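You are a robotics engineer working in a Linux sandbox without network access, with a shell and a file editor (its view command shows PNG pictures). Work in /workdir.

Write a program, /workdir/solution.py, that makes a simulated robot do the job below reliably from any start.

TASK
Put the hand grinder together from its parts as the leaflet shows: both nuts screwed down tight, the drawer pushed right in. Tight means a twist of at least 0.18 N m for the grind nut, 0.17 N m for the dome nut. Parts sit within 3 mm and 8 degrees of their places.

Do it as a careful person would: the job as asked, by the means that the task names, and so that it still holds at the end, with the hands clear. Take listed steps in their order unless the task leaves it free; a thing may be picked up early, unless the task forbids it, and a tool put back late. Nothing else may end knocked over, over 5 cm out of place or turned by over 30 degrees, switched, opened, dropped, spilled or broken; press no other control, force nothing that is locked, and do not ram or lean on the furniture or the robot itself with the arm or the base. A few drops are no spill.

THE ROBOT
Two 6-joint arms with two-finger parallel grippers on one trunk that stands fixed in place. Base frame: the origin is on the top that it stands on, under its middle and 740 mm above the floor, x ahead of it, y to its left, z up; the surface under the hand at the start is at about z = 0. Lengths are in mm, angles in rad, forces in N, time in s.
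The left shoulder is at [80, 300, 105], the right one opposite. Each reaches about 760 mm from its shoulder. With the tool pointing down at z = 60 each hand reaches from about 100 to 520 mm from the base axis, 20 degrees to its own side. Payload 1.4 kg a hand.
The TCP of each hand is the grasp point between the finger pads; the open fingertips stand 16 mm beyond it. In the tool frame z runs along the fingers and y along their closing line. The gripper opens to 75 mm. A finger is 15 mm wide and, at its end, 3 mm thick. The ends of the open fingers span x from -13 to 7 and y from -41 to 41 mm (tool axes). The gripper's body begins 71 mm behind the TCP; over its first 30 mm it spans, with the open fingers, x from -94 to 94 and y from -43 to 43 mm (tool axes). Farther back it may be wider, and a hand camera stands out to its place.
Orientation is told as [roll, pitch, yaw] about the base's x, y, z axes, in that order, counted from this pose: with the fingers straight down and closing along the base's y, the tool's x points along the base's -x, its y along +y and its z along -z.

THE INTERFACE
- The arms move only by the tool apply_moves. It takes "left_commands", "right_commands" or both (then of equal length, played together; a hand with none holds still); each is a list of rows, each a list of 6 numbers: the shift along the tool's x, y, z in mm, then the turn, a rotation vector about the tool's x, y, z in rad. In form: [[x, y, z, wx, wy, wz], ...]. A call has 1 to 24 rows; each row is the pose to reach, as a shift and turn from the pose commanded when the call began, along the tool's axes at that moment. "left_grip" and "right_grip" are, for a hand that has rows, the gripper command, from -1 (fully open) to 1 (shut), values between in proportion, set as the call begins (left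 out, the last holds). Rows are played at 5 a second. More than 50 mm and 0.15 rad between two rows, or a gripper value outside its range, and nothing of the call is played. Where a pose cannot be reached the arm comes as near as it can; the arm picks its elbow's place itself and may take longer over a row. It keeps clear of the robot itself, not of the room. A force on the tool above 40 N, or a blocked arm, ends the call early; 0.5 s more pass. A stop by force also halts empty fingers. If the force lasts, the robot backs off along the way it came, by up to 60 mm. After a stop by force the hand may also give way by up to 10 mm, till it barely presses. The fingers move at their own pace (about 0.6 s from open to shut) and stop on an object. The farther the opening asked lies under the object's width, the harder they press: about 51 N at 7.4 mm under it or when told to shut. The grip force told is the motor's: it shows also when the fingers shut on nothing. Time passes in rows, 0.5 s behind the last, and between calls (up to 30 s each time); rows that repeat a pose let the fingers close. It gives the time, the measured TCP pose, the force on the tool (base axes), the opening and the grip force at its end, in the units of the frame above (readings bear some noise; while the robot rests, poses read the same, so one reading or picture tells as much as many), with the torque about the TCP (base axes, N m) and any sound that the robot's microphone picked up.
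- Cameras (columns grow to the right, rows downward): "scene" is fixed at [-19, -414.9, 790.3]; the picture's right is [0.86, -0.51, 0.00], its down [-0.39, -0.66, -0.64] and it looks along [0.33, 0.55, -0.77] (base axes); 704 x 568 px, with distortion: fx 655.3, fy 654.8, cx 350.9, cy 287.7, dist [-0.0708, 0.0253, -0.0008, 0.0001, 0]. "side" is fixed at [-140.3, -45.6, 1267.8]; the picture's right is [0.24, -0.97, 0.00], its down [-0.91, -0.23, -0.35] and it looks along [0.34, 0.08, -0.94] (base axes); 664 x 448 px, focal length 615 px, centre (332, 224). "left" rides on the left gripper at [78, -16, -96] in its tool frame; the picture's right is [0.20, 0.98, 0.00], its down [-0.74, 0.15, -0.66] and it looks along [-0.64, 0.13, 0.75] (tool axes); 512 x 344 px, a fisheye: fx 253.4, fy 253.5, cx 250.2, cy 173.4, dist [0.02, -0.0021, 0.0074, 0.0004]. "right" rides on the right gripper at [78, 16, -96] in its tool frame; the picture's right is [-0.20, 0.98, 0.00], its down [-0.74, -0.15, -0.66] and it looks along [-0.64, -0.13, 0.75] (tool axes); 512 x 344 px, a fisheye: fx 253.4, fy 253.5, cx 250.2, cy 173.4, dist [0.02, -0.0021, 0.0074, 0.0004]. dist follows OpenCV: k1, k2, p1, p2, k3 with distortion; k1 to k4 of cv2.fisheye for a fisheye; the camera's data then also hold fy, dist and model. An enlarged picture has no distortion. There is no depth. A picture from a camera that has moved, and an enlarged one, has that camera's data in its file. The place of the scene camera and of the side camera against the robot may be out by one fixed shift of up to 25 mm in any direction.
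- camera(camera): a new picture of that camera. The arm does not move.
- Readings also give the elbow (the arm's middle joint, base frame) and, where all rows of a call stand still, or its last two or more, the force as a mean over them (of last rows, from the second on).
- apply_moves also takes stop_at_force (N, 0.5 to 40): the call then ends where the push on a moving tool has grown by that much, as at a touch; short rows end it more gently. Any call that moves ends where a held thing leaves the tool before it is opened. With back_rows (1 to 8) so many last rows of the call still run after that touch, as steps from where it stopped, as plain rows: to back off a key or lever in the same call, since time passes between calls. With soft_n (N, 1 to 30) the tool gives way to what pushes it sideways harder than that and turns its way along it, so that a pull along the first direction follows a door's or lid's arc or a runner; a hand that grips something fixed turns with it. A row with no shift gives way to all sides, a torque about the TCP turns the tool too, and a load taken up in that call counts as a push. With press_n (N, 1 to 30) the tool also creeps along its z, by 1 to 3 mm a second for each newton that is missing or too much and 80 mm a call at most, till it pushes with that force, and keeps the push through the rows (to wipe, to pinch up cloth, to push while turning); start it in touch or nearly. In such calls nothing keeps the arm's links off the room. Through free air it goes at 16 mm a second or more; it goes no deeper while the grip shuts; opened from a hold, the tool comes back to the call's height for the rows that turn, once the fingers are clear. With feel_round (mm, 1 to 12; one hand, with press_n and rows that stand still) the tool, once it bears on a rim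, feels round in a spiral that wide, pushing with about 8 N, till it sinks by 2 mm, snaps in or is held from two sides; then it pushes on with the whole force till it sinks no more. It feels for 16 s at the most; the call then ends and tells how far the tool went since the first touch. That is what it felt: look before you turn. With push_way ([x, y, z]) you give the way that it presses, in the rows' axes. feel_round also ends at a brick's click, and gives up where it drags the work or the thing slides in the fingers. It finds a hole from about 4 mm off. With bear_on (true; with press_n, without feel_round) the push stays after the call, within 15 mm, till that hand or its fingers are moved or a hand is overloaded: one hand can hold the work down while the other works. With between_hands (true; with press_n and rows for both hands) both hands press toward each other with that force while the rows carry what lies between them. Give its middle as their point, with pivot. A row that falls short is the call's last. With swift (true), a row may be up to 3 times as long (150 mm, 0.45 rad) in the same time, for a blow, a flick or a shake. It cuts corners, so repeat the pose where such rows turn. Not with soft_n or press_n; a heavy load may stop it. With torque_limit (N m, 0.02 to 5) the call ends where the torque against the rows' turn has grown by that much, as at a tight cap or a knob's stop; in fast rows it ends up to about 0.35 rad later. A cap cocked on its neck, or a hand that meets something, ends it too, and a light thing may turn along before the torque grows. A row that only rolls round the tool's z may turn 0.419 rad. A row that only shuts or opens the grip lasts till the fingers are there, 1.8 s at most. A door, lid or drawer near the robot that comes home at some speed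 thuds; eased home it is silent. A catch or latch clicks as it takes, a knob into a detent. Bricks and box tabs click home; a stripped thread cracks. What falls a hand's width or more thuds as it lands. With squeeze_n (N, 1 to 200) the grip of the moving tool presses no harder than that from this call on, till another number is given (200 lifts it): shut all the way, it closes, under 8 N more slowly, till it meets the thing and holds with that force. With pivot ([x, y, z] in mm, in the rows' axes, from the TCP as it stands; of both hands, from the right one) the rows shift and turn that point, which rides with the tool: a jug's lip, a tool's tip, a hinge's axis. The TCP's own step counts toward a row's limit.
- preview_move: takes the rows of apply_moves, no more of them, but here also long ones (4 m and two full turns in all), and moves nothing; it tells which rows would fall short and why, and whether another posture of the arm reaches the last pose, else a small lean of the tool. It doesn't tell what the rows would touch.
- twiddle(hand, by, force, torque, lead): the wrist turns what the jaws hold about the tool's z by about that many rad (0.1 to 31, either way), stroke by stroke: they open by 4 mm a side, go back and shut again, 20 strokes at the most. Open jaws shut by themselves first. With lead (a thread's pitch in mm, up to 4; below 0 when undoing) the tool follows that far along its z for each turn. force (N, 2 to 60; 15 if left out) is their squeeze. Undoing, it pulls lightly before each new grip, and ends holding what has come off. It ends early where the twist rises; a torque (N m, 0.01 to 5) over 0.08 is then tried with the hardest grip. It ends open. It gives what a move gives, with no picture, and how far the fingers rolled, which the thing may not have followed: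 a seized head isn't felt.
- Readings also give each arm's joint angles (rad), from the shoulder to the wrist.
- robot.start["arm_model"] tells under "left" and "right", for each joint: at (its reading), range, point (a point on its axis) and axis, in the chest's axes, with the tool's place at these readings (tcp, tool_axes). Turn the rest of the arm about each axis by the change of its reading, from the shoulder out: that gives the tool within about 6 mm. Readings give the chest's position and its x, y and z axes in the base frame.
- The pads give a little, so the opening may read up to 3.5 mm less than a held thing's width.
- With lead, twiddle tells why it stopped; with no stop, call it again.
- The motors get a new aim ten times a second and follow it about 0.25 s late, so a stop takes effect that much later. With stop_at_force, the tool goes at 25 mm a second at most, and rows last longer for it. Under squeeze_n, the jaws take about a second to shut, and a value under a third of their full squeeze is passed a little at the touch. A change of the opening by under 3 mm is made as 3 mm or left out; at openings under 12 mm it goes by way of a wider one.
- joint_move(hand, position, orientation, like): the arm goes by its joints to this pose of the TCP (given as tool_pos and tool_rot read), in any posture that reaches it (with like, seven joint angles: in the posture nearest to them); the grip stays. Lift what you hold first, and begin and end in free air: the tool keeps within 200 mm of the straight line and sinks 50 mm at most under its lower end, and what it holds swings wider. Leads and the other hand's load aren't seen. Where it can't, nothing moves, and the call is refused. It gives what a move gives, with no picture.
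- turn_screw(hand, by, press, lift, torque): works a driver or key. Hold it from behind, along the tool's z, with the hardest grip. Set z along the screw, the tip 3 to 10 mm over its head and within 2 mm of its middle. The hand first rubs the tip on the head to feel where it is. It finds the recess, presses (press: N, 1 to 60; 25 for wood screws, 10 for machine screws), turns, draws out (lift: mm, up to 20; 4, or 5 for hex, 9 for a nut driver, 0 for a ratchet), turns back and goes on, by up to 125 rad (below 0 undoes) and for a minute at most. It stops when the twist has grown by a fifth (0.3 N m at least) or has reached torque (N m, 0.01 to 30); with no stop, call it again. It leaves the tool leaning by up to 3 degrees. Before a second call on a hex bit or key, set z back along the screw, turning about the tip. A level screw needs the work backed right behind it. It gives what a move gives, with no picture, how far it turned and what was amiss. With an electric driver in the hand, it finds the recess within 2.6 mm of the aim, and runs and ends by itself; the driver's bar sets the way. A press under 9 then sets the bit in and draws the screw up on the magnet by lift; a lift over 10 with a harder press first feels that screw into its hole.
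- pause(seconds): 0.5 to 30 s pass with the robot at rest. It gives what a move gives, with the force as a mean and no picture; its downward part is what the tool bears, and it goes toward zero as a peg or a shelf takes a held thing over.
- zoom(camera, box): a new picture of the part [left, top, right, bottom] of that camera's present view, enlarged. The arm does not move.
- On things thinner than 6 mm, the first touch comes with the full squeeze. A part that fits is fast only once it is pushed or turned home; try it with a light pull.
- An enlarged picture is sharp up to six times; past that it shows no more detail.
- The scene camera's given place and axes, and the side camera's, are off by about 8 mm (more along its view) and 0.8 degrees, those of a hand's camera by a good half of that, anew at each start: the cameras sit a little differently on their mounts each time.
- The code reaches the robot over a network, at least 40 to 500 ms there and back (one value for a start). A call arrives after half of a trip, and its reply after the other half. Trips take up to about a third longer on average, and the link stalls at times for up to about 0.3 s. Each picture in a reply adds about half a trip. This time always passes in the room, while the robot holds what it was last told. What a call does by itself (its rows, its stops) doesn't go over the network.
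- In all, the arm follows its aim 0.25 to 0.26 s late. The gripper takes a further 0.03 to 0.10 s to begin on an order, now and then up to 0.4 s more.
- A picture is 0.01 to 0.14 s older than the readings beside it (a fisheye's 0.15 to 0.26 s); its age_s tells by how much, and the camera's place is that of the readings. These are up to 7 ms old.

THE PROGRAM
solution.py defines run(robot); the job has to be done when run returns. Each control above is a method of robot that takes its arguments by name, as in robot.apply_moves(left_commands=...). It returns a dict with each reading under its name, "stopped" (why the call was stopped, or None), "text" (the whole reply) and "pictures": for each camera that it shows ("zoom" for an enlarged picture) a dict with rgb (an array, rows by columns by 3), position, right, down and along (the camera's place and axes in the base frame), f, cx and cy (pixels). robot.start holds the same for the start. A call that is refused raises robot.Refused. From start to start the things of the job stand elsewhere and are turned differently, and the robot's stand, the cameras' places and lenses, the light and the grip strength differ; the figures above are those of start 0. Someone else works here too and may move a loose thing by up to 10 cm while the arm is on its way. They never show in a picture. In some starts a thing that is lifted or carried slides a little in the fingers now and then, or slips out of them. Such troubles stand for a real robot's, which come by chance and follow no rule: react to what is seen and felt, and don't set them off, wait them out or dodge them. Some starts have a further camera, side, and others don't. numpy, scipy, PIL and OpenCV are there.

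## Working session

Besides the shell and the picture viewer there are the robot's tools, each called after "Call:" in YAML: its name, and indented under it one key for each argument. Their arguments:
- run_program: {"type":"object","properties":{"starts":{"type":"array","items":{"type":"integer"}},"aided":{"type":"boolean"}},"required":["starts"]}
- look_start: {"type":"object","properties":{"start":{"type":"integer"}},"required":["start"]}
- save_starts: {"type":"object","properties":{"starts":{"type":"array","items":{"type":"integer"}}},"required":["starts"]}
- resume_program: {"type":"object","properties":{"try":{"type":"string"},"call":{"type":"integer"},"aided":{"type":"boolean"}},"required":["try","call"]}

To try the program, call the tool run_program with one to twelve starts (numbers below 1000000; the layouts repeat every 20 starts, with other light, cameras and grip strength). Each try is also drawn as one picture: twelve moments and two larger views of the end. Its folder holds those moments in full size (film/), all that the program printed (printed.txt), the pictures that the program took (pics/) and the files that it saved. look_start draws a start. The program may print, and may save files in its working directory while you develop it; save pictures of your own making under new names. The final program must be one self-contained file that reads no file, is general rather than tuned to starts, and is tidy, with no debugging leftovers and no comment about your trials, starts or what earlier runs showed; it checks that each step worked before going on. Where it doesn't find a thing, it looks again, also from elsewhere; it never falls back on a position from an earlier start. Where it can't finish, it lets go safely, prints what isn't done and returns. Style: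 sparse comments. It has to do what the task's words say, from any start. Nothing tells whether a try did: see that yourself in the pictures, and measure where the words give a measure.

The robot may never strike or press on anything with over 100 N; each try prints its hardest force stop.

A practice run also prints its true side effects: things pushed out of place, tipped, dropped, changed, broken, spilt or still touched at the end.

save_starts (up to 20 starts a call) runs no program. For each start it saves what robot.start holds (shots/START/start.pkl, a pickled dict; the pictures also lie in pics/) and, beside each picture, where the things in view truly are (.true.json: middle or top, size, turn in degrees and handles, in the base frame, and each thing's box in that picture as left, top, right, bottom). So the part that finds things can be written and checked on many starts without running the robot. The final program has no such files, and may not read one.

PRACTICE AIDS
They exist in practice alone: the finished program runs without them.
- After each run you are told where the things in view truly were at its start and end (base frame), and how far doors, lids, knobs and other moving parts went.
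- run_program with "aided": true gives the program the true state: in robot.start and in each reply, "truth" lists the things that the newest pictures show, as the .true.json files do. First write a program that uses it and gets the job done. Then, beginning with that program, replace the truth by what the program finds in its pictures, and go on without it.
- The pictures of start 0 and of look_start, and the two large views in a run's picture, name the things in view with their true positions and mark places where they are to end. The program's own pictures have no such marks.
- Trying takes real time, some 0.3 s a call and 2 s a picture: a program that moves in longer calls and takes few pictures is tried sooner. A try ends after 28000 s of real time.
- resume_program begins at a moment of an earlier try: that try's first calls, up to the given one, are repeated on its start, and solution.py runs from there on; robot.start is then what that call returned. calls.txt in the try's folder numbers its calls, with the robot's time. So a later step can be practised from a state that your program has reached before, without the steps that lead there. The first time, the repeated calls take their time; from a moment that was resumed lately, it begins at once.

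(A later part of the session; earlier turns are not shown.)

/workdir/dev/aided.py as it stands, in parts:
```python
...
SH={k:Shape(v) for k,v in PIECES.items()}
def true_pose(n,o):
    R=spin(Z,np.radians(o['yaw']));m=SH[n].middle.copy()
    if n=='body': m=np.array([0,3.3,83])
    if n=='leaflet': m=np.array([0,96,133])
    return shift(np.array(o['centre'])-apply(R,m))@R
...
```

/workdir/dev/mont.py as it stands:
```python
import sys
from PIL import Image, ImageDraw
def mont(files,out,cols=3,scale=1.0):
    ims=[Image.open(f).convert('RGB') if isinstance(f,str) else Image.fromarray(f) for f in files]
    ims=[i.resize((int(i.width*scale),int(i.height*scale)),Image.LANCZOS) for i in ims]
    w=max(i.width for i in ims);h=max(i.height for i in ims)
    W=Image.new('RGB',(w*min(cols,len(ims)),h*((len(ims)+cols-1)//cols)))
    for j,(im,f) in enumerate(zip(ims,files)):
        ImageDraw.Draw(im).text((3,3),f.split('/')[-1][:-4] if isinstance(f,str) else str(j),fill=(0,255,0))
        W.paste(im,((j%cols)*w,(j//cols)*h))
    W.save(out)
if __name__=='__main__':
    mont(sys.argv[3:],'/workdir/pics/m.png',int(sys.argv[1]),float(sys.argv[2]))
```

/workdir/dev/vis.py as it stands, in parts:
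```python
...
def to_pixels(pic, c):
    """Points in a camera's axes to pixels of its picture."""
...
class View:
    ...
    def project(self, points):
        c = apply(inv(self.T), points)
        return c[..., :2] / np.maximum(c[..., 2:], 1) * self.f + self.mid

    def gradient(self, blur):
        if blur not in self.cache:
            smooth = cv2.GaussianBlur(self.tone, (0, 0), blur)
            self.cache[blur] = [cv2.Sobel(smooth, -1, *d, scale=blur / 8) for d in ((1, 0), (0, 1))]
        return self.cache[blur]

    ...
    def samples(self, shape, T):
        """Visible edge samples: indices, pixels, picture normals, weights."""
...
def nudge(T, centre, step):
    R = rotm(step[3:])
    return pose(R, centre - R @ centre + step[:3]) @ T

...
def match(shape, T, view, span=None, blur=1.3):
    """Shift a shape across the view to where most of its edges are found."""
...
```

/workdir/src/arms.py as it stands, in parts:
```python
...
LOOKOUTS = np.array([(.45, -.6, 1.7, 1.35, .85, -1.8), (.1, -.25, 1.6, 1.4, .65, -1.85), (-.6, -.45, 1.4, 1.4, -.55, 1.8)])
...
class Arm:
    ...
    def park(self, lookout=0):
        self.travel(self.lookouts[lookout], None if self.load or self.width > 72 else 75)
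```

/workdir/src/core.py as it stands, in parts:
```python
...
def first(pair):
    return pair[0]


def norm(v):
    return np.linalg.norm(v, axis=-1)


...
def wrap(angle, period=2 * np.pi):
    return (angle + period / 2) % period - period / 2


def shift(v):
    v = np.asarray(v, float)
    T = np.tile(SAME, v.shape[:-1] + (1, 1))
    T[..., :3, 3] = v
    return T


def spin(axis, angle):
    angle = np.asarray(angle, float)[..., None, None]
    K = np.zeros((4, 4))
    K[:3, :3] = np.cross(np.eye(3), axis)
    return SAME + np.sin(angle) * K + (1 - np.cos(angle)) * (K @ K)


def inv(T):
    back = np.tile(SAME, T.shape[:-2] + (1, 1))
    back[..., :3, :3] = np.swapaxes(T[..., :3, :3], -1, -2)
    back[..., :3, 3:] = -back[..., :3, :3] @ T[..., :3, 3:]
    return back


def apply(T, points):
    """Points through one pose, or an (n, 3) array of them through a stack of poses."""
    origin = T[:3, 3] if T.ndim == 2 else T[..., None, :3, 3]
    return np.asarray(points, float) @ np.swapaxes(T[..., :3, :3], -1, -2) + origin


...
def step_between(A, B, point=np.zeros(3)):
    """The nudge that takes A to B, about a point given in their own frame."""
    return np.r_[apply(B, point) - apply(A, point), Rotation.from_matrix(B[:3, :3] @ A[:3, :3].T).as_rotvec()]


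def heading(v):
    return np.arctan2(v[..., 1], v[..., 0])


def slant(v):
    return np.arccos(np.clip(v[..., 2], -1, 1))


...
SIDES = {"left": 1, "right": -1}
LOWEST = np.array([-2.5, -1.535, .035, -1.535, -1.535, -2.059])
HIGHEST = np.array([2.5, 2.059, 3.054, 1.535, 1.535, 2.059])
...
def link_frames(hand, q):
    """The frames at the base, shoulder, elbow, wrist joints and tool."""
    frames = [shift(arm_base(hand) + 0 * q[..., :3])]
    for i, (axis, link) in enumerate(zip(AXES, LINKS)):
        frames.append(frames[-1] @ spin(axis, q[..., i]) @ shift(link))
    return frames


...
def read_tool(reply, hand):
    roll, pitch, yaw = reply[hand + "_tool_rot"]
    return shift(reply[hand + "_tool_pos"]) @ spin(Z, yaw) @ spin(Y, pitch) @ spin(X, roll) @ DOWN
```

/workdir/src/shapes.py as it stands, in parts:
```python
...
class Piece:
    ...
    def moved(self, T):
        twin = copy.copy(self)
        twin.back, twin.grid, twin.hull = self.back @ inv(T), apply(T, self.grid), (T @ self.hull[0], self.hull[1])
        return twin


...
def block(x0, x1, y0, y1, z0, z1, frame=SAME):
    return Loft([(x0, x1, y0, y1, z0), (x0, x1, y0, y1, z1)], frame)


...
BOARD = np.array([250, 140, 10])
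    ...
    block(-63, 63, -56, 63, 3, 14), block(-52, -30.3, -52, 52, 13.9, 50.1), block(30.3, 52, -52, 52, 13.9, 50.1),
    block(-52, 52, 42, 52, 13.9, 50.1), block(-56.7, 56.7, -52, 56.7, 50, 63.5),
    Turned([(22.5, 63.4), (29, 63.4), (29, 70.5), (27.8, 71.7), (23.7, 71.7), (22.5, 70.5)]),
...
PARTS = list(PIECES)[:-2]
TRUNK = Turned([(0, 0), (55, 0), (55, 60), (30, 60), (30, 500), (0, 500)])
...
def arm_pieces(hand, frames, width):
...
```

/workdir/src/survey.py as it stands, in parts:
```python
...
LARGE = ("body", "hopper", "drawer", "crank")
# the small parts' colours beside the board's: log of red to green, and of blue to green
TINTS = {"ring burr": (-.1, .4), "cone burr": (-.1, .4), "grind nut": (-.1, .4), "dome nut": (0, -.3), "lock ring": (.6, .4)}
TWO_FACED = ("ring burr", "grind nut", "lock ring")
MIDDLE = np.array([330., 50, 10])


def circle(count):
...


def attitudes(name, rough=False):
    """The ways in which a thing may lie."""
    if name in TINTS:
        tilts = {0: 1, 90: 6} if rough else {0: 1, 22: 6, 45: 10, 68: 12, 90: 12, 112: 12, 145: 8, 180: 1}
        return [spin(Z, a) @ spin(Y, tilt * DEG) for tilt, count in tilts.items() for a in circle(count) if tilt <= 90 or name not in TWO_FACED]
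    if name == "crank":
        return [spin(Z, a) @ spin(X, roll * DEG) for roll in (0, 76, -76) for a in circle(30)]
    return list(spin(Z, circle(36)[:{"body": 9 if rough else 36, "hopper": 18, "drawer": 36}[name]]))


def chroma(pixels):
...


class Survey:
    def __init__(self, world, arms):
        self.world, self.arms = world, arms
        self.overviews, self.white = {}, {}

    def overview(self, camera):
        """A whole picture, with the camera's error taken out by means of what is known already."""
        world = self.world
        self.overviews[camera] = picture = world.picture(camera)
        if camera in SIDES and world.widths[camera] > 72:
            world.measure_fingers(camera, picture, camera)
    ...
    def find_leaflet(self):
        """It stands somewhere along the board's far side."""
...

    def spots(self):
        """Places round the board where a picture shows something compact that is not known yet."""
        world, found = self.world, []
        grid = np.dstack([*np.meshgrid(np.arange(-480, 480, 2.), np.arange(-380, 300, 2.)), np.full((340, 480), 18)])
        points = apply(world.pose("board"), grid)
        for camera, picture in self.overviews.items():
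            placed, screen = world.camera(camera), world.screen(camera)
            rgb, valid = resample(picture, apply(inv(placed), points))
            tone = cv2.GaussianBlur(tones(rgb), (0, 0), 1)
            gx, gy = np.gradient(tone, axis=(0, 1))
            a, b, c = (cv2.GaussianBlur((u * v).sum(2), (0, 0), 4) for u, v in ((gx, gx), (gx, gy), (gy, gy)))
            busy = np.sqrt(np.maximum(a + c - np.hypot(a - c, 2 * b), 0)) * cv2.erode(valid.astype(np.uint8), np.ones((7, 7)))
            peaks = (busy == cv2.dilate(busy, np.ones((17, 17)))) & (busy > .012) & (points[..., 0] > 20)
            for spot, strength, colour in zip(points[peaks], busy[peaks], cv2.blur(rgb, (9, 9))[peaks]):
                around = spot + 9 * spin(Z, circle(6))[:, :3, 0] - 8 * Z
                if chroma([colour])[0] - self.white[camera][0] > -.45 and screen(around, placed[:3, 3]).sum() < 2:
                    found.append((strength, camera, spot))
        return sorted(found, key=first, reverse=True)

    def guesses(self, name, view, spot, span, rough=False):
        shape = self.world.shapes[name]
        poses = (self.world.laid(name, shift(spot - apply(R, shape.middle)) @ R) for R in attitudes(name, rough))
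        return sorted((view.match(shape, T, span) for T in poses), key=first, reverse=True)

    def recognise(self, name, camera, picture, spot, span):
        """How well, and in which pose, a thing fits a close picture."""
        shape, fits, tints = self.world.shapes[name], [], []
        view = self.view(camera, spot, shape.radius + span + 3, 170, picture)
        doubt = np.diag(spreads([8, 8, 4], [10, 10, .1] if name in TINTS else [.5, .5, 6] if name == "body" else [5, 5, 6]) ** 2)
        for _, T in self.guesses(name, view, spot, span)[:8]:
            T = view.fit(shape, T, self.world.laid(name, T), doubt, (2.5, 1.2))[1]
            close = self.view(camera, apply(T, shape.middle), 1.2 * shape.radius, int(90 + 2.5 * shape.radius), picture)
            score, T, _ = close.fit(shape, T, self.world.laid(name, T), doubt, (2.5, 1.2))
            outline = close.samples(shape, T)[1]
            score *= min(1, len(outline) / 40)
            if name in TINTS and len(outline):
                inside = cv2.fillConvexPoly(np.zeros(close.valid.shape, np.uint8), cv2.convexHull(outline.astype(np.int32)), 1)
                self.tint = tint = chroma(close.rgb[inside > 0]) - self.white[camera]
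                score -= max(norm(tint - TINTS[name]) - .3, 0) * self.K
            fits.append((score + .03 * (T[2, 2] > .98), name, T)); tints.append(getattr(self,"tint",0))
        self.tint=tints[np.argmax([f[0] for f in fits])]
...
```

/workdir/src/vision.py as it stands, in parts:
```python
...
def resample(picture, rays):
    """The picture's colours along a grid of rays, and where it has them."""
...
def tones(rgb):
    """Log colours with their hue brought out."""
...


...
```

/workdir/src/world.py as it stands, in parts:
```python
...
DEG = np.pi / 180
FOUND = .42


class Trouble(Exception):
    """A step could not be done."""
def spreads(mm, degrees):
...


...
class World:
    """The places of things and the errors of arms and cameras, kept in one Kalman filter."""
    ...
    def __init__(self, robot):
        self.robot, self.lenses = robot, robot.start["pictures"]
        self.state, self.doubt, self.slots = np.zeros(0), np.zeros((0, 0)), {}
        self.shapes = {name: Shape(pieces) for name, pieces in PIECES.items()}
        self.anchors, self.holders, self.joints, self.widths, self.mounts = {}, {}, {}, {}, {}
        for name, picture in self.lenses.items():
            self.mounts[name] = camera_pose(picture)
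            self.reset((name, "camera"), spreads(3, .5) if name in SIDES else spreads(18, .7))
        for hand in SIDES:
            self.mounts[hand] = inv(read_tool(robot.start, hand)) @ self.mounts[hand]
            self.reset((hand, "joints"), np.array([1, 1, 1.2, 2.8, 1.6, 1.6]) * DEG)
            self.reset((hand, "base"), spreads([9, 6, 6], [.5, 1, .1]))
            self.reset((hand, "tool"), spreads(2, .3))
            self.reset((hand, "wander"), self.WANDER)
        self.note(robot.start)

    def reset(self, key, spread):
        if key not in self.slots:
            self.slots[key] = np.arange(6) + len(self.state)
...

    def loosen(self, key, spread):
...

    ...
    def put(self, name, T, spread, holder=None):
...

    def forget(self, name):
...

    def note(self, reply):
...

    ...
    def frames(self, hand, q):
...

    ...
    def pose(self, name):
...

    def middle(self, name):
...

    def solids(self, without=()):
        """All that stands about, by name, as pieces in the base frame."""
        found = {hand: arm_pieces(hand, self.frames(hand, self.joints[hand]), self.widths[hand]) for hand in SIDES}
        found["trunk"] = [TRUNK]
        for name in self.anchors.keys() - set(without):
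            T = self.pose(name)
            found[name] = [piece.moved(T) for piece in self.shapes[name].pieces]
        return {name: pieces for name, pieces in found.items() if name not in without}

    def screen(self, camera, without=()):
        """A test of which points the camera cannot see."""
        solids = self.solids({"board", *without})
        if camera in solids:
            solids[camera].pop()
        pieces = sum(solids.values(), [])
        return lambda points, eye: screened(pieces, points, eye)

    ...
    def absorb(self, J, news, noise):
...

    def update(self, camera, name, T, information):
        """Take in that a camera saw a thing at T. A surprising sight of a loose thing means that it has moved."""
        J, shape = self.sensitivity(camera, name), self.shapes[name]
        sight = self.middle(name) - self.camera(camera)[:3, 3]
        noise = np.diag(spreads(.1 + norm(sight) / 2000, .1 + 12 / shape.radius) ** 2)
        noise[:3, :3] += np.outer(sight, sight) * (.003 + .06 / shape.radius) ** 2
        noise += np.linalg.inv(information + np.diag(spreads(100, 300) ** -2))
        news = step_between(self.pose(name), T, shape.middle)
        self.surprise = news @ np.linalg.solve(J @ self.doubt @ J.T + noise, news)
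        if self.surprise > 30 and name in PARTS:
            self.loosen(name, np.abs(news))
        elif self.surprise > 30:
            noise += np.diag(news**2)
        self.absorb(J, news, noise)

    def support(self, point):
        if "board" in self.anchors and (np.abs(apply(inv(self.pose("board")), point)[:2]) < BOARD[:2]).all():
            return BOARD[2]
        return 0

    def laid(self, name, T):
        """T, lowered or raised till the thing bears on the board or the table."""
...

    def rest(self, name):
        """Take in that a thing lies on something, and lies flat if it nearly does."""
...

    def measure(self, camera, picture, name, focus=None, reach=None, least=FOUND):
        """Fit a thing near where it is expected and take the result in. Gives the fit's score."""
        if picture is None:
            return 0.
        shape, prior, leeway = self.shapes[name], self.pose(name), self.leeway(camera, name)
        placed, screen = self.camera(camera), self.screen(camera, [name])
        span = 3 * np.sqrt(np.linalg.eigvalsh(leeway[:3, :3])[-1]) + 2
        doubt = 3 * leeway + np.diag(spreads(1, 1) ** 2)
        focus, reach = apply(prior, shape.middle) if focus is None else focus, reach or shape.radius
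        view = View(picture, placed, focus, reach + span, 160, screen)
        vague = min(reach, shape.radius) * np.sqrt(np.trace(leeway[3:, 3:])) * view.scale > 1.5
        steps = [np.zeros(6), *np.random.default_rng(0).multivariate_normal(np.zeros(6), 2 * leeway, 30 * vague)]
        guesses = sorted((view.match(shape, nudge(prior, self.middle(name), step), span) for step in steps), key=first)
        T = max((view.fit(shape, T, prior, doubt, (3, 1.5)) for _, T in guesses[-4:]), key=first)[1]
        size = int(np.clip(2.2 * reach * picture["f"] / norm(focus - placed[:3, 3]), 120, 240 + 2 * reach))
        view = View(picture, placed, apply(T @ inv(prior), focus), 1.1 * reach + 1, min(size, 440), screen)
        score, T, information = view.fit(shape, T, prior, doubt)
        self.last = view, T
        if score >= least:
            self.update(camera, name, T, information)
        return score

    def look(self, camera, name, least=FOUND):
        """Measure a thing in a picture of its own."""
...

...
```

View /workdir/pics/m.png

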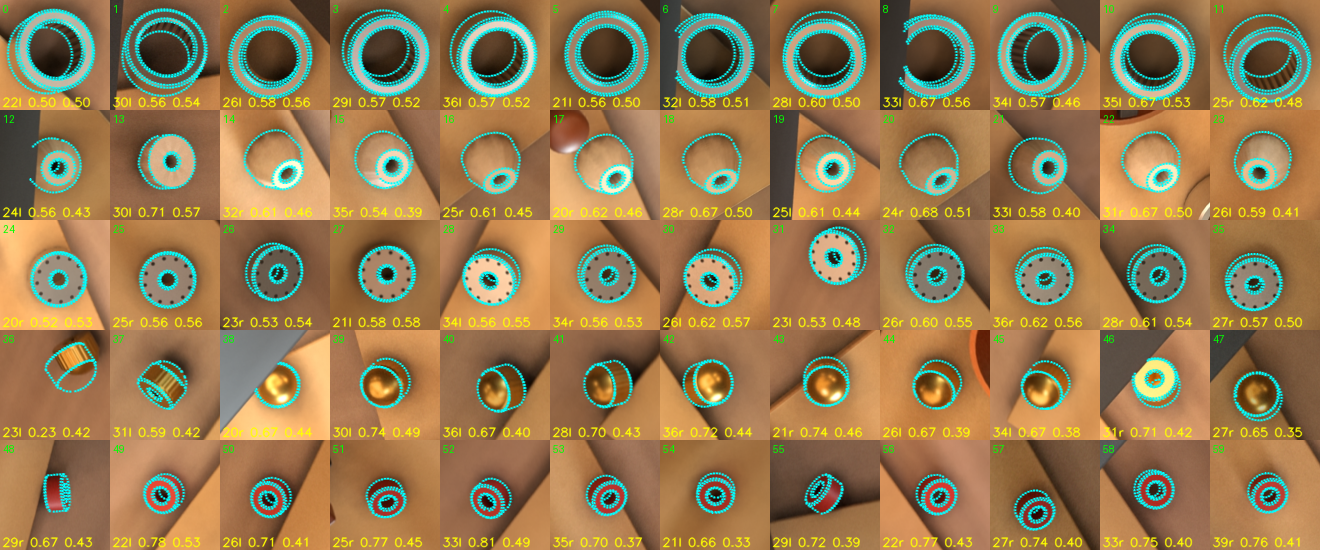

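```bash
cd /workdir/src && python3 - <<'E'
s=open('survey.py').read()
s=s[:s.index("    def spots(self)")]
s=s.replace('''TINTS = {"ring burr": (-.1, .4), "cone burr": (-.1, .4), "grind nut": (-.1, .4), "dome nut": (0, -.3), "lock ring": (.6, .4)}''',
'''TINTS = {"ring burr": (-.11, .19), "cone burr": (-.11, .16), "grind nut": (-.14, .24), "dome nut": (.06, -.36), "lock ring": (.72, .14)}''')
s=s.replace('''def attitudes(name, rough=False):''','''def attitudes(name):''')
s=s.replace('''{0: 1, 90: 6} if rough else {0: 1, 22''','''{0: 1, 22''').replace('''circle(36)[:{"body": 9 if rough else 36, "hopper": 18, "drawer": 36}[name]]''','''circle(36)[:18 if name == "hopper" else 36]''')
s=s.replace('''

class Survey:''','''

def dotted(view, T):
    """Whether the grind nut's ring of dots shows on the top of a part at T."""
    uv = view.project(apply(T, spin(Z, circle(96))[:, :3, 0] * 12.2 + 10 * Z)).astype(np.float32)
    waves = np.abs(np.fft.rfft(cv2.remap(view.tone.mean(2), uv[None], None, cv2.INTER_LINEAR)[0])) / 48
    view.waves = waves
    return waves[12] > .03 + 1.5 * np.median(waves[8:17])


class Survey:''')
s+='''    def spots(self):
        """Places round the board where a picture shows something compact that is not known yet, the clearest first."""
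        world, found = self.world, []
        grid = np.dstack([*np.meshgrid(np.arange(-480, 480, 2.), np.arange(-380, 300, 2.)), np.full((340, 480), 18)])
        points = apply(world.pose("board"), grid)
        along, behind, _ = np.moveaxis(apply(inv(world.pose("leaflet")), points), -1, 0)
        table = (points[..., 0] > 0) & ((np.abs(along) > 210) | (behind < 15))
        for camera, picture in self.overviews.items():
            placed, screen = world.camera(camera), world.screen(camera)
            rgb, valid = resample(picture, apply(inv(placed), points))
            gx, gy = np.gradient(cv2.GaussianBlur(tones(rgb), (0, 0), 1), axis=(0, 1))
            a, b, c = (cv2.GaussianBlur((u * v).sum(2), (0, 0), 4) for u, v in ((gx, gx), (gx, gy), (gy, gy)))
            busy = np.sqrt(np.maximum(a + c - np.hypot(a - c, 2 * b), 0)) * cv2.erode(valid.astype(np.uint8), np.ones((7, 7)))
            peaks = (busy == cv2.dilate(busy, np.ones((17, 17)))) & (busy > .07) & table
            for spot, strength, colour in zip(points[peaks], busy[peaks], cv2.blur(rgb, (9, 9))[peaks]):
                around = spot + 9 * spin(Z, circle(6))[:, :3, 0] - 8 * Z
                hidden = screen(around, placed[:3, 3]).sum()
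                if chroma([colour])[0] - self.white[camera][0] > -.35 and hidden < 4:
                    found.append((strength / (1 + hidden), camera, spot))
        return [(camera, spot) for _, camera, spot in sorted(found, key=first, reverse=True)]

    def guesses(self, name, view, spot, span):
        shape = self.world.shapes[name]
        poses = (self.world.laid(name, shift(spot - apply(R, shape.middle)) @ R) for R in attitudes(name))
        return sorted((view.match(shape, T, span) for T in poses), key=first, reverse=True)

    def recognise(self, name, camera, picture, spot, span=15):
        """How well, and in which pose, a thing fits a close picture."""
        shape, fits = self.world.shapes[name], []
        view = self.view(camera, spot, shape.radius + span + 3, 170, picture)
        doubt = np.diag(spreads([8, 8, 4], [10, 10, .1] if name in TINTS else [.5, .5, 6] if name == "body" else [5, 5, 6]) ** 2)
        for _, T in self.guesses(name, view, spot, span)[:8]:
            T = view.fit(shape, T, self.world.laid(name, T), doubt, (2.5, 1.2))[1]
            close = self.view(camera, apply(T, shape.middle), 1.2 * shape.radius, int(90 + 2.5 * shape.radius), picture)
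            score, T, _ = close.fit(shape, T, self.world.laid(name, T), doubt, (2.5, 1.2))
            outline = close.samples(shape, T)[1]
            close.screen, close.valid = None, np.ones_like(close.valid)
            score *= min(1, 1.6 * len(outline) / len(close.samples(shape, T)[1]))
            if name in TINTS and len(outline):
                inside = cv2.fillConvexPoly(np.zeros(close.valid.shape, np.uint8), cv2.convexHull(outline.astype(np.int32)), 1)
                score -= max(norm(chroma(close.rgb[inside > 0]) - self.white[camera] - TINTS[name]) - .2, 0)
            if name == "grind nut":
                over = shift(shape.middle) @ spin(X, np.pi) @ shift(-shape.middle)
                T = T if T[:3, 2] @ (close.eye - T[:3, 3]) > 0 else T @ over
                score, T = (score + .15, T) if dotted(close, T) else (score - .05, T @ over)
            fits.append((score + .03 * (T[2, 2] > .98) + .1 * (name == "ring burr"), name, T, camera, picture))
        return max(fits, key=first)

    def accept(self, score, name, T, camera, picture):
        self.world.put(name, T, spreads(8, [.1, .1, 3] if name == "body" else 6))
        self.world.measure(camera, picture, name)
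        self.world.rest(name)
        say("found", name, camera, score, self.world.middle(name), slant(self.world.pose(name)[:3, 2]) / DEG)

    def find_large(self, name):
        world, shape, rough, tried = self.world, self.world.shapes[name], [], []
        for camera, spot in self.spots()[:50]:
            spot = spot + Z * (shape.middle[2] - 8)
            view = self.view(camera, spot, 1.6 * shape.radius, int(70 + shape.radius))
            score, T = self.guesses(name, view, spot, .6 * shape.radius)[0]
            sight = apply(T, shape.middle) - view.eye
            rough.append((score, camera, view.eye + sight * (spot - view.eye)[2] / sight[2]))
        best = (0,)
        for _, camera, spot in sorted(rough, key=first, reverse=True):
            if len(tried) < 5 and best[0] < SURE and not any(camera == c and norm(spot - p) < 12 for c, p in tried):
                tried.append((camera, spot))
                picture = world.picture(camera, spot, shape.radius + 15) or self.overviews[camera]
                best = max(best, self.recognise(name, camera, picture, spot), key=first)
        if best[0] > FOUND:
            self.accept(*best)

    def find_small(self):
        world, tried, unsure = self.world, [], []
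        for camera, spot in self.spots():
            missing = [name for name in TINTS if name not in world.anchors]
            taken = [world.middle(name) for name in TINTS if name not in missing] + [p for c, p in tried if c == camera]
            if missing and len(tried) < 10 + 3 * len(missing) and all(norm(spot - p) > 22 for p in taken):
                tried.append((camera, spot))
                picture = world.picture(camera, spot, 36) or self.overviews[camera]
                best = max((self.recognise(name, camera, picture, spot) for name in missing), key=first)
                if best[0] > SURE:
                    self.accept(*best)
                else:
                    say("unsure", best[:2], camera, spot)
                    unsure.append(best)
        for score, name, T, *sight in sorted(unsure, key=first, reverse=True):
            apart = all(norm(T[:3, 3] - world.middle(other)) > 22 for other in TINTS if other in world.anchors)
            if score > .5 and name not in world.anchors and apart:
                self.accept(score, name, T, *sight)

    def search(self, *names):
        """Look, from several places if need be, till these things are known."""
        world = self.world
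        for lookout in range(len(LOOKOUTS)):
            if all(name in world.anchors for name in names):
                return
            self.overviews = {}
            for arm in self.arms:
                arm.park(lookout)
            for camera in world.lenses:
                self.overview(camera)
            for name in LARGE:
                if name not in world.anchors:
                    self.find_large(name)
            self.find_small()

    def begin(self):
        """Find the board and the leaflet while the arms rise, the one that is clear of the leaflet first."""
        world = self.world
        for camera in world.lenses.keys() - SIDES.keys():
            self.overview(camera)
        far_side = world.pose("board")[:3, 1] if self.overviews else X
        for arm in sorted(self.arms, key=lambda arm: arm.pose[:3, 3] @ far_side):
            if self.overviews:
                self.find_leaflet()
            arm.withdraw()
            arm.park()
            self.overview(arm.hand)
        for lookout, arm in itertools.product(range(1, len(LOOKOUTS)), self.arms):
            if not self.overviews:
                arm.park(lookout)
                self.overview(arm.hand)
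        if not self.overviews:
            raise Trouble("the parts board was not found")
        self.find_leaflet()
        self.search(*PARTS)
'''
s=s.replace('MIDDLE = np.array([330., 50, 10])','MIDDLE = np.array([330., 50, 10])\nSURE = .58')
open('survey.py','w').write(s)
s=open('core.py').read()
s=s.replace("-1.535, .035, -1.535","-1.535, .48, -1.535")
s+='''

def say(*items):
    print(*(np.round(x, 2) if isinstance(x, (float, np.floating, np.ndarray)) else x for x in items), flush=True)
'''
open('core.py','w').write(s)
E
cd ../dev; cat > s2.py <<'E'
from aided import *
from survey import *
import types,survey,io,contextlib
ALL=[20,21,22,23,24,25,26,27,28,29,30,31,32,33,34,35,36,39]
def load(s):
    log=pickle.load(open(f'/workdir/data/s{s}.pkl','rb'));P=dict(log['start']['pictures'])
    w=World(types.SimpleNamespace(start=log['start']));log['n']=0
    def picture(c,target=None,reach=None):
        if target is None: return P[c]
        log['n']+=1;p=apply(inv(w.camera(c)),target);best=P[c]
        for cc,n,Q in log['pics']:
            if cc==c and n and Q is not None:
                uv=to_pixels(Q,p);r=.6*reach*Q['f']/p[2]
                if (uv>r).all() and (uv<512-r).all() and Q['f']>best['f']: best=Q
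        return best
    w.picture=picture
    def go(): P.update({c:p for c,n,p in log['pics'] if n is None});w.note(log['reply'])
    log['go']=go
    return log,w,Survey(w,[])
def err(w,log,n):
    T=true_pose(n,log['truth'][n]);d=step_between(T,w.pose(n),SH[n].middle);return np.r_[d[:3].round(),np.degrees(d[5]).round(1)]
def par(f,l):
    import multiprocessing as mp
    cv2.setNumThreads(1)
    with mp.Pool(2) as p: return p.map(f,l,1)
E
cat > t1.py <<'E'
from s2 import *
def f(s):
    log,w,S=load(s);t0=time.time();w.lenses={c:p for c,p in w.lenses.items() if c!='side'};S.overview('scene');log['go']()
    for c in('left','right'): S.overview(c)
    survey.LOOKOUTS=[0];S.find_leaflet();o=io.StringIO()
    with contextlib.redirect_stdout(o): S.search(*PARTS)
    open(f'/tmp/o{s}.txt','w').write(o.getvalue());out=[]
    for n in PARTS:
        if n not in w.anchors: out.append(n+' MISSING');continue
        e=err(w,log,n)-err(w,log,'board');t=slant(w.pose(n)[:3,2])/DEG
        if norm(e[:3])>7 or t>3 or (n in LARGE and abs(wrap(e[3],180 if n=='hopper' else 360))>3): out.append(f'{n} {e} tilt {t:.0f}')
    print(s,round(time.time()-t0),'s',log['n'],'zooms',*out,flush=True)
    w.picture=w.robot=w.last=w.lenses=w.reply=None;pickle.dump(w,open(f'../data/w{s}.pkl','wb'))
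par(f,[int(a) for a in sys.argv[1:]] or ALL)
E
OMP_NUM_THREADS=1 timeout 570 python3 t1.py | sort
```

```text
20 69 s 14 zooms cone burr [  -4.     8.    -0.  -168.9] tilt 0 ring burr [-6.   6.  -3.  -2.7] tilt 25 hopper [-9.  12.  -1.   0.4] tilt 1 crank [-2.   7.   0.   0.8] tilt 0
21 69 s 18 zooms cone burr MISSING
22 69 s 12 zooms ring burr [  0.    1.    0.  -21.6] tilt 19 grind nut [  0.   -1.    0.  104.7] tilt 34
23 75 s 20 zooms cone burr [342.  -45.    3.  -69.2] tilt 60 ring burr [ -2.   -6.  -10.   10.2] tilt 0 grind nut [ 0.  -1.   5.  48.2] tilt 26 dome nut [  0.    3.    4.  144.6] tilt 42
24 75 s 20 zooms grind nut [  -1.     2.     2.  -153.7] tilt 24 crank [-1.   4.   1.   1.2] tilt 74 dome nut [ -4.   -8.  -10.  -41.5] tilt 0
25 66 s 17 zooms cone burr [ 6.  -7.  -0.  81.6] tilt 0 ring burr [  6.   -5.   -0.  -45.3] tilt 0 grind nut [  5.   -5.   -0.  -98.6] tilt 0 drawer [ 4. -6. -1.  0.] tilt 0
26 61 s 10 zooms dome nut [ -3.    0.   -1.  168.8] tilt 8 drawer [-2.  -4.   3.  -2.4] tilt 6
27 70 s 17 zooms body [10.  -3.  -9.  -0.4] tilt 4 cone burr MISSING ring burr [  14.    5.    0. -106.] tilt 0 hopper [13. -6. -0. -1.] tilt 0 lock ring [ 10.    5.   -0.  171.3] tilt 0 crank [ 7.   3.   0.  -1.4] tilt 0 dome nut [  2.    3.    5.  105.7] tilt 31
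28 61 s 16 zooms crank [-237.  -219.   -11.   -63.4] tilt 86 dome nut [  1.    0.    0.  -82.9] tilt 34
29 55 s 10 zooms cone burr [  1.    3.   -0.  145.6] tilt 27 ring burr [   1.    1.    4. -133.] tilt 18 grind nut [ -2.    1.    0.  118.8] tilt 13 lock ring [  -2.     1.     1.  -133.6] tilt 51 dome nut [ -3.    1.    1.  161.5] tilt 8
30 59 s 12 zooms cone burr [0.  1.  0.  0.3] tilt 180 ring burr [ -2.    0.    1.  -98.6] tilt 17 grind nut [-1.  -1.   3.   2.6] tilt 8
31 60 s 16 zooms crank [  87.   -11.   -10.  -174.2] tilt 0 dome nut [ 4.  -3.  -1.  -5.2] tilt 148
32 64 s 18 zooms crank [ -2.   -8.  -10.    0.9] tilt 0 dome nut MISSING
33 62 s 19 zooms cone burr [  3.  13. -10. -56.] tilt 0 grind nut [ -1.    1.    2.  148.3] tilt 8 crank [-1.  -2.  -1.  -0.7] tilt 11
34 60 s 13 zooms ring burr [  -1.     2.     0.  -131.5] tilt 17 grind nut [ -3.    3.    1.  -35.1] tilt 20
35 61 s 18 zooms grind nut [  0.   -2.    1.  -67.3] tilt 41
```

```bash
cd /tmp; for s in 21 27 28 31 32; do echo == $s; sed 's/np.float64//g; s/\([0-9]\.[0-9][0-9]\)[0-9]*/\1/g; s/  */ /g' o$s.txt; done
```

```text
== 21
found body scene 0.69 [400.94 162.79 91.57] 1.05
found hopper scene 0.62 [267.49 379.94 36.07] 0.09
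found drawer scene 0.62 [390.86 -25.59 30.17] 0.17
found crank scene 0.68 [188.21 34.32 17.91] 0.04
unsure ((0.42), 'lock ring') scene [285.19 58. 17.99]
found grind nut scene 0.6 [253.2 98.77 15.06] 0.02
found lock ring right 0.85 [287.63 58.27 15.01] 0.01
found dome nut right 0.74 [290.07 -86.12 19.84] 0.24
found ring burr scene 0.58 [232.81 162.83 20.01] 0.11
unsure ((0.23), 'cone burr') right [211.71 553.26 17.99]
unsure ((0.36), 'cone burr') scene [482.93 364.22 17.99]
unsure ((0.33), 'cone burr') left [501.99 353.98 17.99]
unsure ((0.34), 'cone burr') right [183.93 66.4 17.99]
unsure ((0.32), 'cone burr') scene [215.47 -95.33 17.99]
unsure ((0.30), 'cone burr') scene [500.49 327.72 17.99]
unsure ((0.36), 'cone burr') right [496.89 323.36 17.99]
unsure ((0.31), 'cone burr') right [217.46 -95.14 17.99]
== 27
found body right 0.75 [434.52 0.86 85.37] 3.84
found hopper right 0.77 [391.3 225.64 35.84] 0.52
found drawer left 0.73 [ 400.23 -126.21 29.98] 0.39
found crank right 0.84 [248.3 26.73 28.07] 0.32
unsure ((0.33), 'lock ring') scene [128.92 149.68 18.01]
unsure ((0.50), 'dome nut') scene [ 100.8 -141.08 18. ]
unsure ((0.37), 'cone burr') scene [265.77 293.88 18.01]
found lock ring right 0.74 [234.49 113.03 14.97] 0.07
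unsure ((0.36), 'cone burr') scene [99.68 76.73 18.01]
found grind nut left 0.78 [278.7 -57.97 14.93] 0.13
unsure ((0.33), 'ring burr') scene [191.78 -41.55 18.01]
found dome nut right 0.65 [ 192.94 -148.62 24.98] 31.01
found ring burr right 0.81 [249.48 272.48 20. ] 0.18
unsure ((-0.05), 'cone burr') scene [315.62 321.94 18.01]
unsure ((0.18), 'cone burr') scene [210.6 28.66 18.01]
unsure ((0.34), 'cone burr') scene [ 272.47 -154.38 18.01]
unsure ((0.35), 'cone burr') scene [296.04 278.02 18.01]
== 28
found body scene 0.69 [403.37 66.1 91.61] 0.49
found hopper scene 0.64 [271.22 305.31 36.06] 0.04
found drawer left 0.67 [ 404.78 -128.11 29.96] 0.24
found crank right 0.47 [197.95 -60.05 17.09] 86.37
unsure ((0.45), 'lock ring') scene [259.15 -3.21 18. ]
found grind nut scene 0.61 [197.55 -12.35 5. ] 0.02
found lock ring right 0.85 [259.69 -1. 15.01] 0.01
found dome nut right 0.73 [ 196.53 -143.52 13.73] 33.75
found ring burr scene 0.62 [262.92 92.66 20.01] 0.05
unsure ((0.40), 'cone burr') scene [397.06 278.71 18. ]
found cone burr right 0.66 [391.14 266.21 21.08] 0.11
== 31
found body scene 0.76 [436.6 24.03 91.55] 0.51
found hopper right 0.8 [206.2 84.68 36. ] 0.04
found drawer left 0.73 [ 417.38 -117.46 30.04] 0.06
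found crank right 0.5 [524.45 145.29 17.9 ] 0.27
found grind nut right 0.8 [283.53 -2.23 14.99] 0.04
found dome nut right 0.64 [ 172.6 -150.89 10.2 ] 148.31
unsure ((0.35), 'ring burr') right [396.42 166.59 18. ]
unsure ((0.41), 'lock ring') scene [265.19 -57.4 18. ]
found lock ring left 0.83 [261.52 -59.03 14.98] 0.02
found ring burr right 0.89 [218.22 239.77 19.96] 0.03
unsure ((0.14), 'cone burr') scene [398.18 170.7 18. ]
found cone burr right 0.67 [233.47 177.32 21.06] 0.14
== 32
found body scene 0.59 [380.45 24.14 91.47] 1.5
found hopper left 0.88 [381.46 169.75 35.98] 0.02
found drawer scene 0.61 [ 375.05 -148.78 30.12] 0.17
found crank left 0.75 [ 183.52 -161.76 18.11] 0.04
found ring burr right 0.91 [292.29 260.77 19.99] 0.05
unsure ((0.42), 'dome nut') scene [ 236.37 -201.97 17.99]
unsure ((0.15), 'cone burr') right [515.53 -40.88 18. ]
found lock ring left 0.76 [251.84 6.86 14.98] 0.01
unsure ((0.12), 'cone burr') scene [ 235.75 -157.79 17.99]
unsure ((0.49), 'cone burr') scene [200.9 171.85 17.99]
unsure ((0.25), 'cone burr') left [524.85 419.76 18. ]
found grind nut left 0.87 [234.4 -79.85 14.98] 0.02
found cone burr right 0.7 [211.21 168.24 20.8 ] 0.05
unsure ((0.02), 'dome nut') left [ 169.18 -136.63 17.99]
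unsure ((-0.03), 'dome nut') left [509.38 114.04 18. ]
unsure ((-0.25), 'dome nut') left [ 82.97 -188.18 17.99]
unsure ((0.06), 'dome nut') right [512.9 238.14 18. ]
```

```bash
cd /workdir/dev; python3 - <<'E'
from s2 import *
ims=[]
for s,n in((21,'cone burr'),(23,'cone burr'),(23,'dome nut'),(24,'crank'),(28,'crank')):
    log=pickle.load(open(f'../data/s{s}.pkl','rb'));print(s,log['truth'][n])
    ims+=[cv2.resize(P['rgb'],(256,256)) for c,m,P in log['pics'] if m==n and P is not None]
mont(ims,'../pics/m.png',5)
E
```

```text
21 {'name': 'cone burr', 'centre': [464.0, 359.0, 14.0], 'size': [29.0, 28.0, 22.0], 'yaw': -92.0, 'tilt': 90, 'foot_top_z': [-6.0, 34.0]}
23 {'name': 'cone burr', 'centre': [147.0, 273.0, 16.0], 'size': [29.0, 28.0, 22.0], 'yaw': 70.0, 'tilt': 25, 'foot_top_z': [-2.0, 34.0]}
23 {'name': 'dome nut', 'centre': [147.0, -175.0, 11.0], 'size': [24.0, 24.0, 20.0], 'yaw': -119.0, 'tilt': 89, 'foot_top_z': [-5.0, 27.0]}
24 {'name': 'hand grinder crank', 'centre': [125.0, 16.0, 13.0], 'size': [108.0, 24.0, 36.0], 'yaw': 86.0, 'tilt': 76, 'foot_top_z': [-6.0, 32.0]}
28 {'name': 'hand grinder crank', 'centre': [428.0, 163.0, 28.0], 'size': [108.0, 24.0, 36.0], 'yaw': -9.0, 'tilt': 0, 'foot_top_z': [10.0, 46.0]}
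```

View /workdir/pics/m.png

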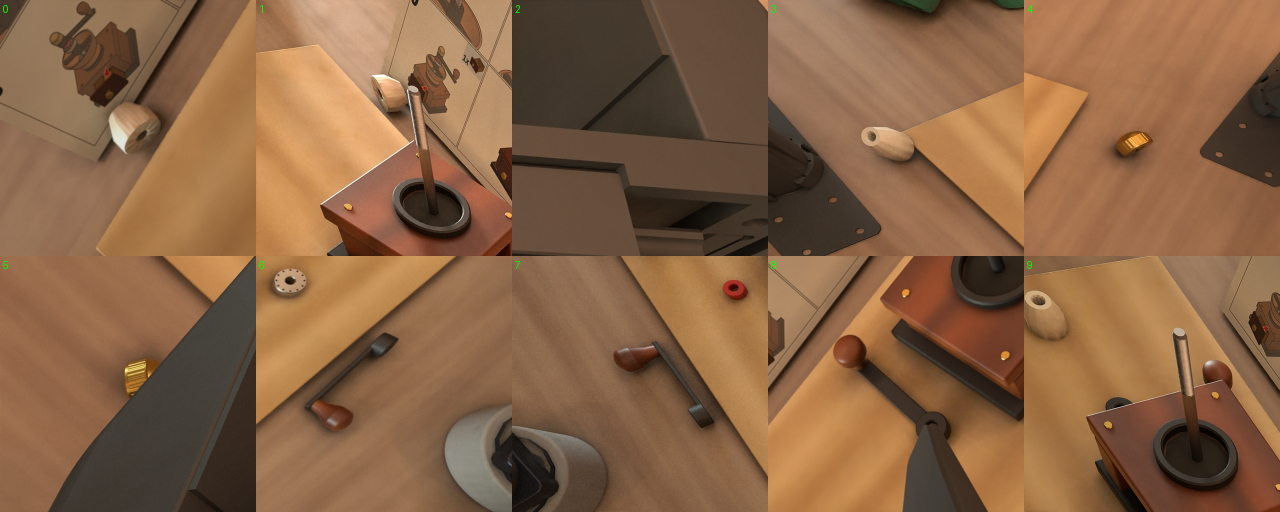

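```bash
cd /workdir/src && python3 - <<'E'
s=open('shapes.py').read()
s=s.replace("    block(-52, 52, 42, 52, 13.9, 50.1), block(-56.7, 56.7, -52, 56.7, 50, 63.5),","    block(-52, 52, 42, 52, 13.9, 50.1), block(-56.7, 56.7, -52, 56.7, 50, 63.5), block(-40, 40, -40, 40, 0, 4),")
open('shapes.py','w').write(s)

s=open('world.py').read()
old=s[s.index("    def support(self"):s.index("    def measure(self")]
new='''    def beyond_board(self, points):
        return (np.abs(apply(inv(self.pose("board")), points)[..., :2]) - BOARD[:2]).max(-1)

    def drop(self, name, T, margin=-2):
        """How far a thing at T is above the board or the table."""
        points = apply(T, self.shapes[name].start)
        return (points[:, 2] - BOARD[2] * (self.beyond_board(points) < margin)).min()

    def laid(self, name, T):
        return shift(-Z * self.drop(name, T)) @ T

    def rest(self, name):
        """Take in that a thing lies on something, and lies flat, as far as it seems to."""
        T, slot = self.pose(name), self.slots[name]
        turn = np.cross(T[:3, 2], Z * np.sign(T[2, 2]))
        flat = norm(turn) < min(7 * DEG, 3.5 / self.shapes[name].radius + 2 * DEG)
        level = nudge(T, self.middle(name), np.r_[0, 0, 0, turn * flat])
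        near, far = sorted((self.drop(name, level, margin) for margin in (-8, 5)), key=abs)
        slack = 3 * np.sqrt(self.doubt[slot[2], slot[2]]) + 1
        rows = np.flatnonzero([0, 0, abs(near) < slack and (abs(far - near) < 1 or abs(far) > slack), flat, flat])
        noise = np.diag(spreads(.4 if flat else 1.5, .2)[rows] ** 2)
        self.absorb(np.eye(len(self.state))[slot[rows]], np.r_[0, 0, -near, turn][rows], noise)

'''
s=s.replace(old,new)
old=s[s.index("    def solids(self"):s.index("    def screen(self")]
new='''    def pieces(self, name, T):
        return [piece.moved(T) for piece in self.shapes[name].pieces]

    def solids(self, without=()):
        """All that stands about, by name, as pieces in the base frame."""
        found = {hand: arm_pieces(hand, self.frames(hand, self.joints[hand]), self.widths[hand]) for hand in SIDES}
        found.update({name: self.pieces(name, self.pose(name)) for name in self.anchors}, trunk=[TRUNK])
        return {name: pieces for name, pieces in found.items() if name not in without}

'''
s=s.replace(old,new)
s=s.replace('''            self.reset((name, "camera"), spreads(3, .5) if name in SIDES else spreads(18, .7))
        for hand in SIDES:
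            self.mounts[hand] = inv(read_tool(robot.start, hand)) @ self.mounts[hand]
            self.reset((hand, "joints")''','''        for hand in SIDES:
            self.mounts[hand] = inv(read_tool(robot.start, hand)) @ self.mounts[hand]
        self.reset_errors()
        self.note(robot.start)

    def reset_errors(self):
        for name in self.lenses:
            self.reset((name, "camera"), spreads(3, .5) if name in SIDES else spreads(18, .7))
        for hand in SIDES:
            self.reset((hand, "joints")''').replace('''self.WANDER)
        self.note(robot.start)
''','''self.WANDER)
''')
s=s.replace("            self.loosen(name, np.abs(news))\n","            self.loosen(name, np.abs(news) * (LEVEL if name == \"body\" else 1))\n")
s=s.replace('''        elif self.surprise > 30:
            noise''','''        if news @ np.linalg.solve(J @ self.doubt @ J.T + noise, news) > 30:
            noise''')
s=s.replace("FOUND = .42\n","FOUND = .42\nLEVEL = np.array([1, 1, 0, 0, 0, 1])\n")
open('world.py','w').write(s)

s=open('survey.py').read()
old=s[s.index("            placed, screen = world.camera(camera), world.screen(camera)\n            rgb, valid = resample(picture, apply(inv(placed), points))\n"):s.index("    def guesses")]
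new='''            placed = world.camera(camera)
            rgb, valid = resample(picture, apply(inv(placed), points))
            eye = placed[:3, 3]
            ground = eye + (points[2::4, 2::4].reshape(-1, 3) - eye) * (eye[2] - 1) / (eye[2] - 18)
            hidden = cv2.resize(world.screen(camera)(ground, eye).reshape(85, 120).astype(np.float32), (480, 340))
            clear = cv2.erode((valid & (hidden < .3)).astype(np.uint8), np.ones((3, 3)))
            gx, gy = np.gradient(cv2.GaussianBlur(tones(rgb), (0, 0), 1), axis=(0, 1))
            a, b, c = (cv2.GaussianBlur((u * v).sum(2) * clear, (0, 0), 4) for u, v in ((gx, gx), (gx, gy), (gy, gy)))
            busy = np.sqrt(np.maximum(a + c - np.hypot(a - c, 2 * b), 0))
            peaks = (busy == cv2.dilate(busy, np.ones((17, 17)))) & (busy > .07) & table
            for spot, strength, colour in zip(points[peaks], busy[peaks], cv2.blur(rgb, (9, 9))[peaks]):
                if chroma([colour])[0] - self.white[camera][0] > -.35:
                    found.append((strength * (1 if camera in SIDES else .4), camera, spot))
        return [(camera, spot) for _, camera, spot in sorted(found, key=first, reverse=True)]

'''
s=s.replace(old,new)
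s=s.replace('''            fits.append((score + .03 * (T[2, 2] > .98) + .1 * (name == "ring burr"), name, T, camera, picture))''',
'''            propped = .5 < T[2, 2] < .985 and abs(self.world.beyond_board(apply(T, shape.middle))) > shape.radius + 5
            fits.append((score + .03 * (T[2, 2] > .985) - .1 * propped + .1 * (name == "ring burr"), name, T, camera, picture))''')
s=s.replace('''        self.world.measure(camera, picture, name)
        self.world.rest(name)
''','''        self.world.measure(camera, picture, name)
        for other in self.overviews.keys() - {camera} if name == "body" else ():
            self.world.look(other, name)
        self.world.rest(name)
''')
s=s.replace('''        self.world.put(name, T, spreads(8, [.1, .1, 3] if name == "body" else 6))
''','''        if name == "body":
            T = shift([*T[:2, 3], BOARD[2]]) @ spin(Z, heading(T[:3, 0]))
        self.world.put(name, T, spreads([8, 8, .2], [.1, .1, 3]) if name == "body" else spreads(8, 6))
''')
s=s.replace("def find_large(self, name):","def find_large(self, name, least):").replace("if best[0] > FOUND:","if best[0] > least:")
s=s.replace("def find_small(self):","def find_small(self, least):").replace("if score > .5 and name","if score > least and name")
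s=s.replace("self.find_large(name)\n            self.find_small()","self.find_large(name, least)\n            self.find_small(least)")
s=s.replace("        for lookout in range(len(LOOKOUTS)):\n            if all(","        for lookout, least in enumerate(np.linspace(.55, .47, len(LOOKOUTS))):\n            if all(")
s=s.replace("            for camera in world.lenses:\n                self.overview","            for camera in sorted(world.lenses):\n                self.overview")
old=s[s.index("        far_side = world.pose"):]
new='''        far_side = world.pose("board")[:3, 1] if self.overviews else X
        for arm in sorted(self.arms, key=lambda arm: arm.pose[:3, 3] @ far_side):
            if self.overviews:
                self.find_leaflet()
            arm.withdraw()
            arm.park()
            if not SIDES.keys() & self.overviews.keys():
                # a fixed camera may have had the leaflet in its way
                world.reset_errors()
                world.forget("leaflet")
                world.forget("board")
                for camera in [arm.hand, *self.overviews]:
                    self.overview(camera)
            else:
                self.overview(arm.hand)
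        for lookout, arm in itertools.product(range(1, len(LOOKOUTS)), self.arms):
            if not self.overviews:
                arm.park(lookout)
                self.overview(arm.hand)
        if not self.overviews:
            raise Trouble("the parts board was not found")
        self.find_leaflet()
        world.reset_errors()
        world.loosen("board", spreads(30, 3) * LEVEL)
        self.search(*PARTS)
'''
s=s.replace(old,new)
open('survey.py','w').write(s)
E
cd ../dev; cat > t3.py <<'E'
from s2 import *
# choose lookouts by coverage
rng=np.random.default_rng(1);W=[pickle.load(open(f'../data/w{s}.pkl','rb')) for s in(20,24,28,29)]
lens=pickle.load(open('../data/s20.pkl','rb'))['start']['pictures']
g=np.array([(x,y,15) for x in range(90,520,30) for y in range(-280,420,30)],float)
def seen(w,h,q):
    q=q*[SIDES[h],1,1,1,SIDES[h],SIDES[h]];w.joints[h]=q;C=w.camera(h);c=apply(inv(C),g);uv=to_pixels(lens[h],c)
    ok=(uv>[40,20]).all(1)&(uv<[472,324]).all(1)&(norm(c)<650)
    sc=w.screen(h,[n for n in PARTS[1:]]+[o for o in SIDES if o!=h])
    for d in([14,14,0],[-14,14,0],[14,-14,0],[-14,-14,0]): ok[ok]&=~sc(g[ok]+d,C[:3,3])
    return ok
def cover(q): return np.concatenate([seen(w,'left',q)|seen(w,'right',q) for w in W[:3]])
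Q=rng.uniform([-.9,-1,.8,.8,-1,-1.9],[.9,.1,2.2,1.45,1,1.9],(20000,6)).round(2);T=link_frames('left',Q)[-1];cam=T@W[0].mounts['left']
hit=cam[:,:3,3]-cam[:,:3,2]*(cam[:,2,3]/cam[:,2,2])[:,None]
k=(T[:,2,3]>230)&(T[:,1,3]>130)&(T[:,0,3]<400)&(cam[:,2,2]<-.6)&(np.abs(hit[:,0]-300)<130)&(np.abs(hit[:,1]-130)<200)&(cam[:,1,3]>130)
Q=Q[k][:350];T=T[k];cam=cam[k];print(k.sum());Cv=np.array([cover(q) for q in Q]);have=cover(LOOKOUTS[0]);print(have.mean(),[(have|cover(q)).mean() for q in LOOKOUTS[1:]])
for _ in range(3):
    i=np.argmax((Cv|have).mean(1)+.1*Cv.mean(1));have|=Cv[i];print(Q[i],Cv[i].mean(),have.mean(),T[i,:3,3],cam[i,:3,3]);Cv[i]=0
E
OMP_NUM_THREADS=1 timeout 570 python3 t3.py
```

```text
79
0.6601851851851852 [np.float64(0.7842592592592592), np.float64(0.7731481481481481)]
[-0.63 -0.23  1.68  1.45 -0.2   1.75] 0.7046296296296296 0.8546296296296296 [312.99 208.94 231.2 ] [324.34 272.69 337.87]
[-0.39 -0.95  2.06  1.43 -0.58  1.64] 0.5574074074074075 0.8870370370370371 [208.09 377.36 267.06] [139.95 418.91 362.98]
[-0.12 -0.56  1.62  1.43  0.72 -1.84] 0.7148148148148148 0.899074074074074 [219.02 138.26 371.83] [177.17 154.25 488.29]
```

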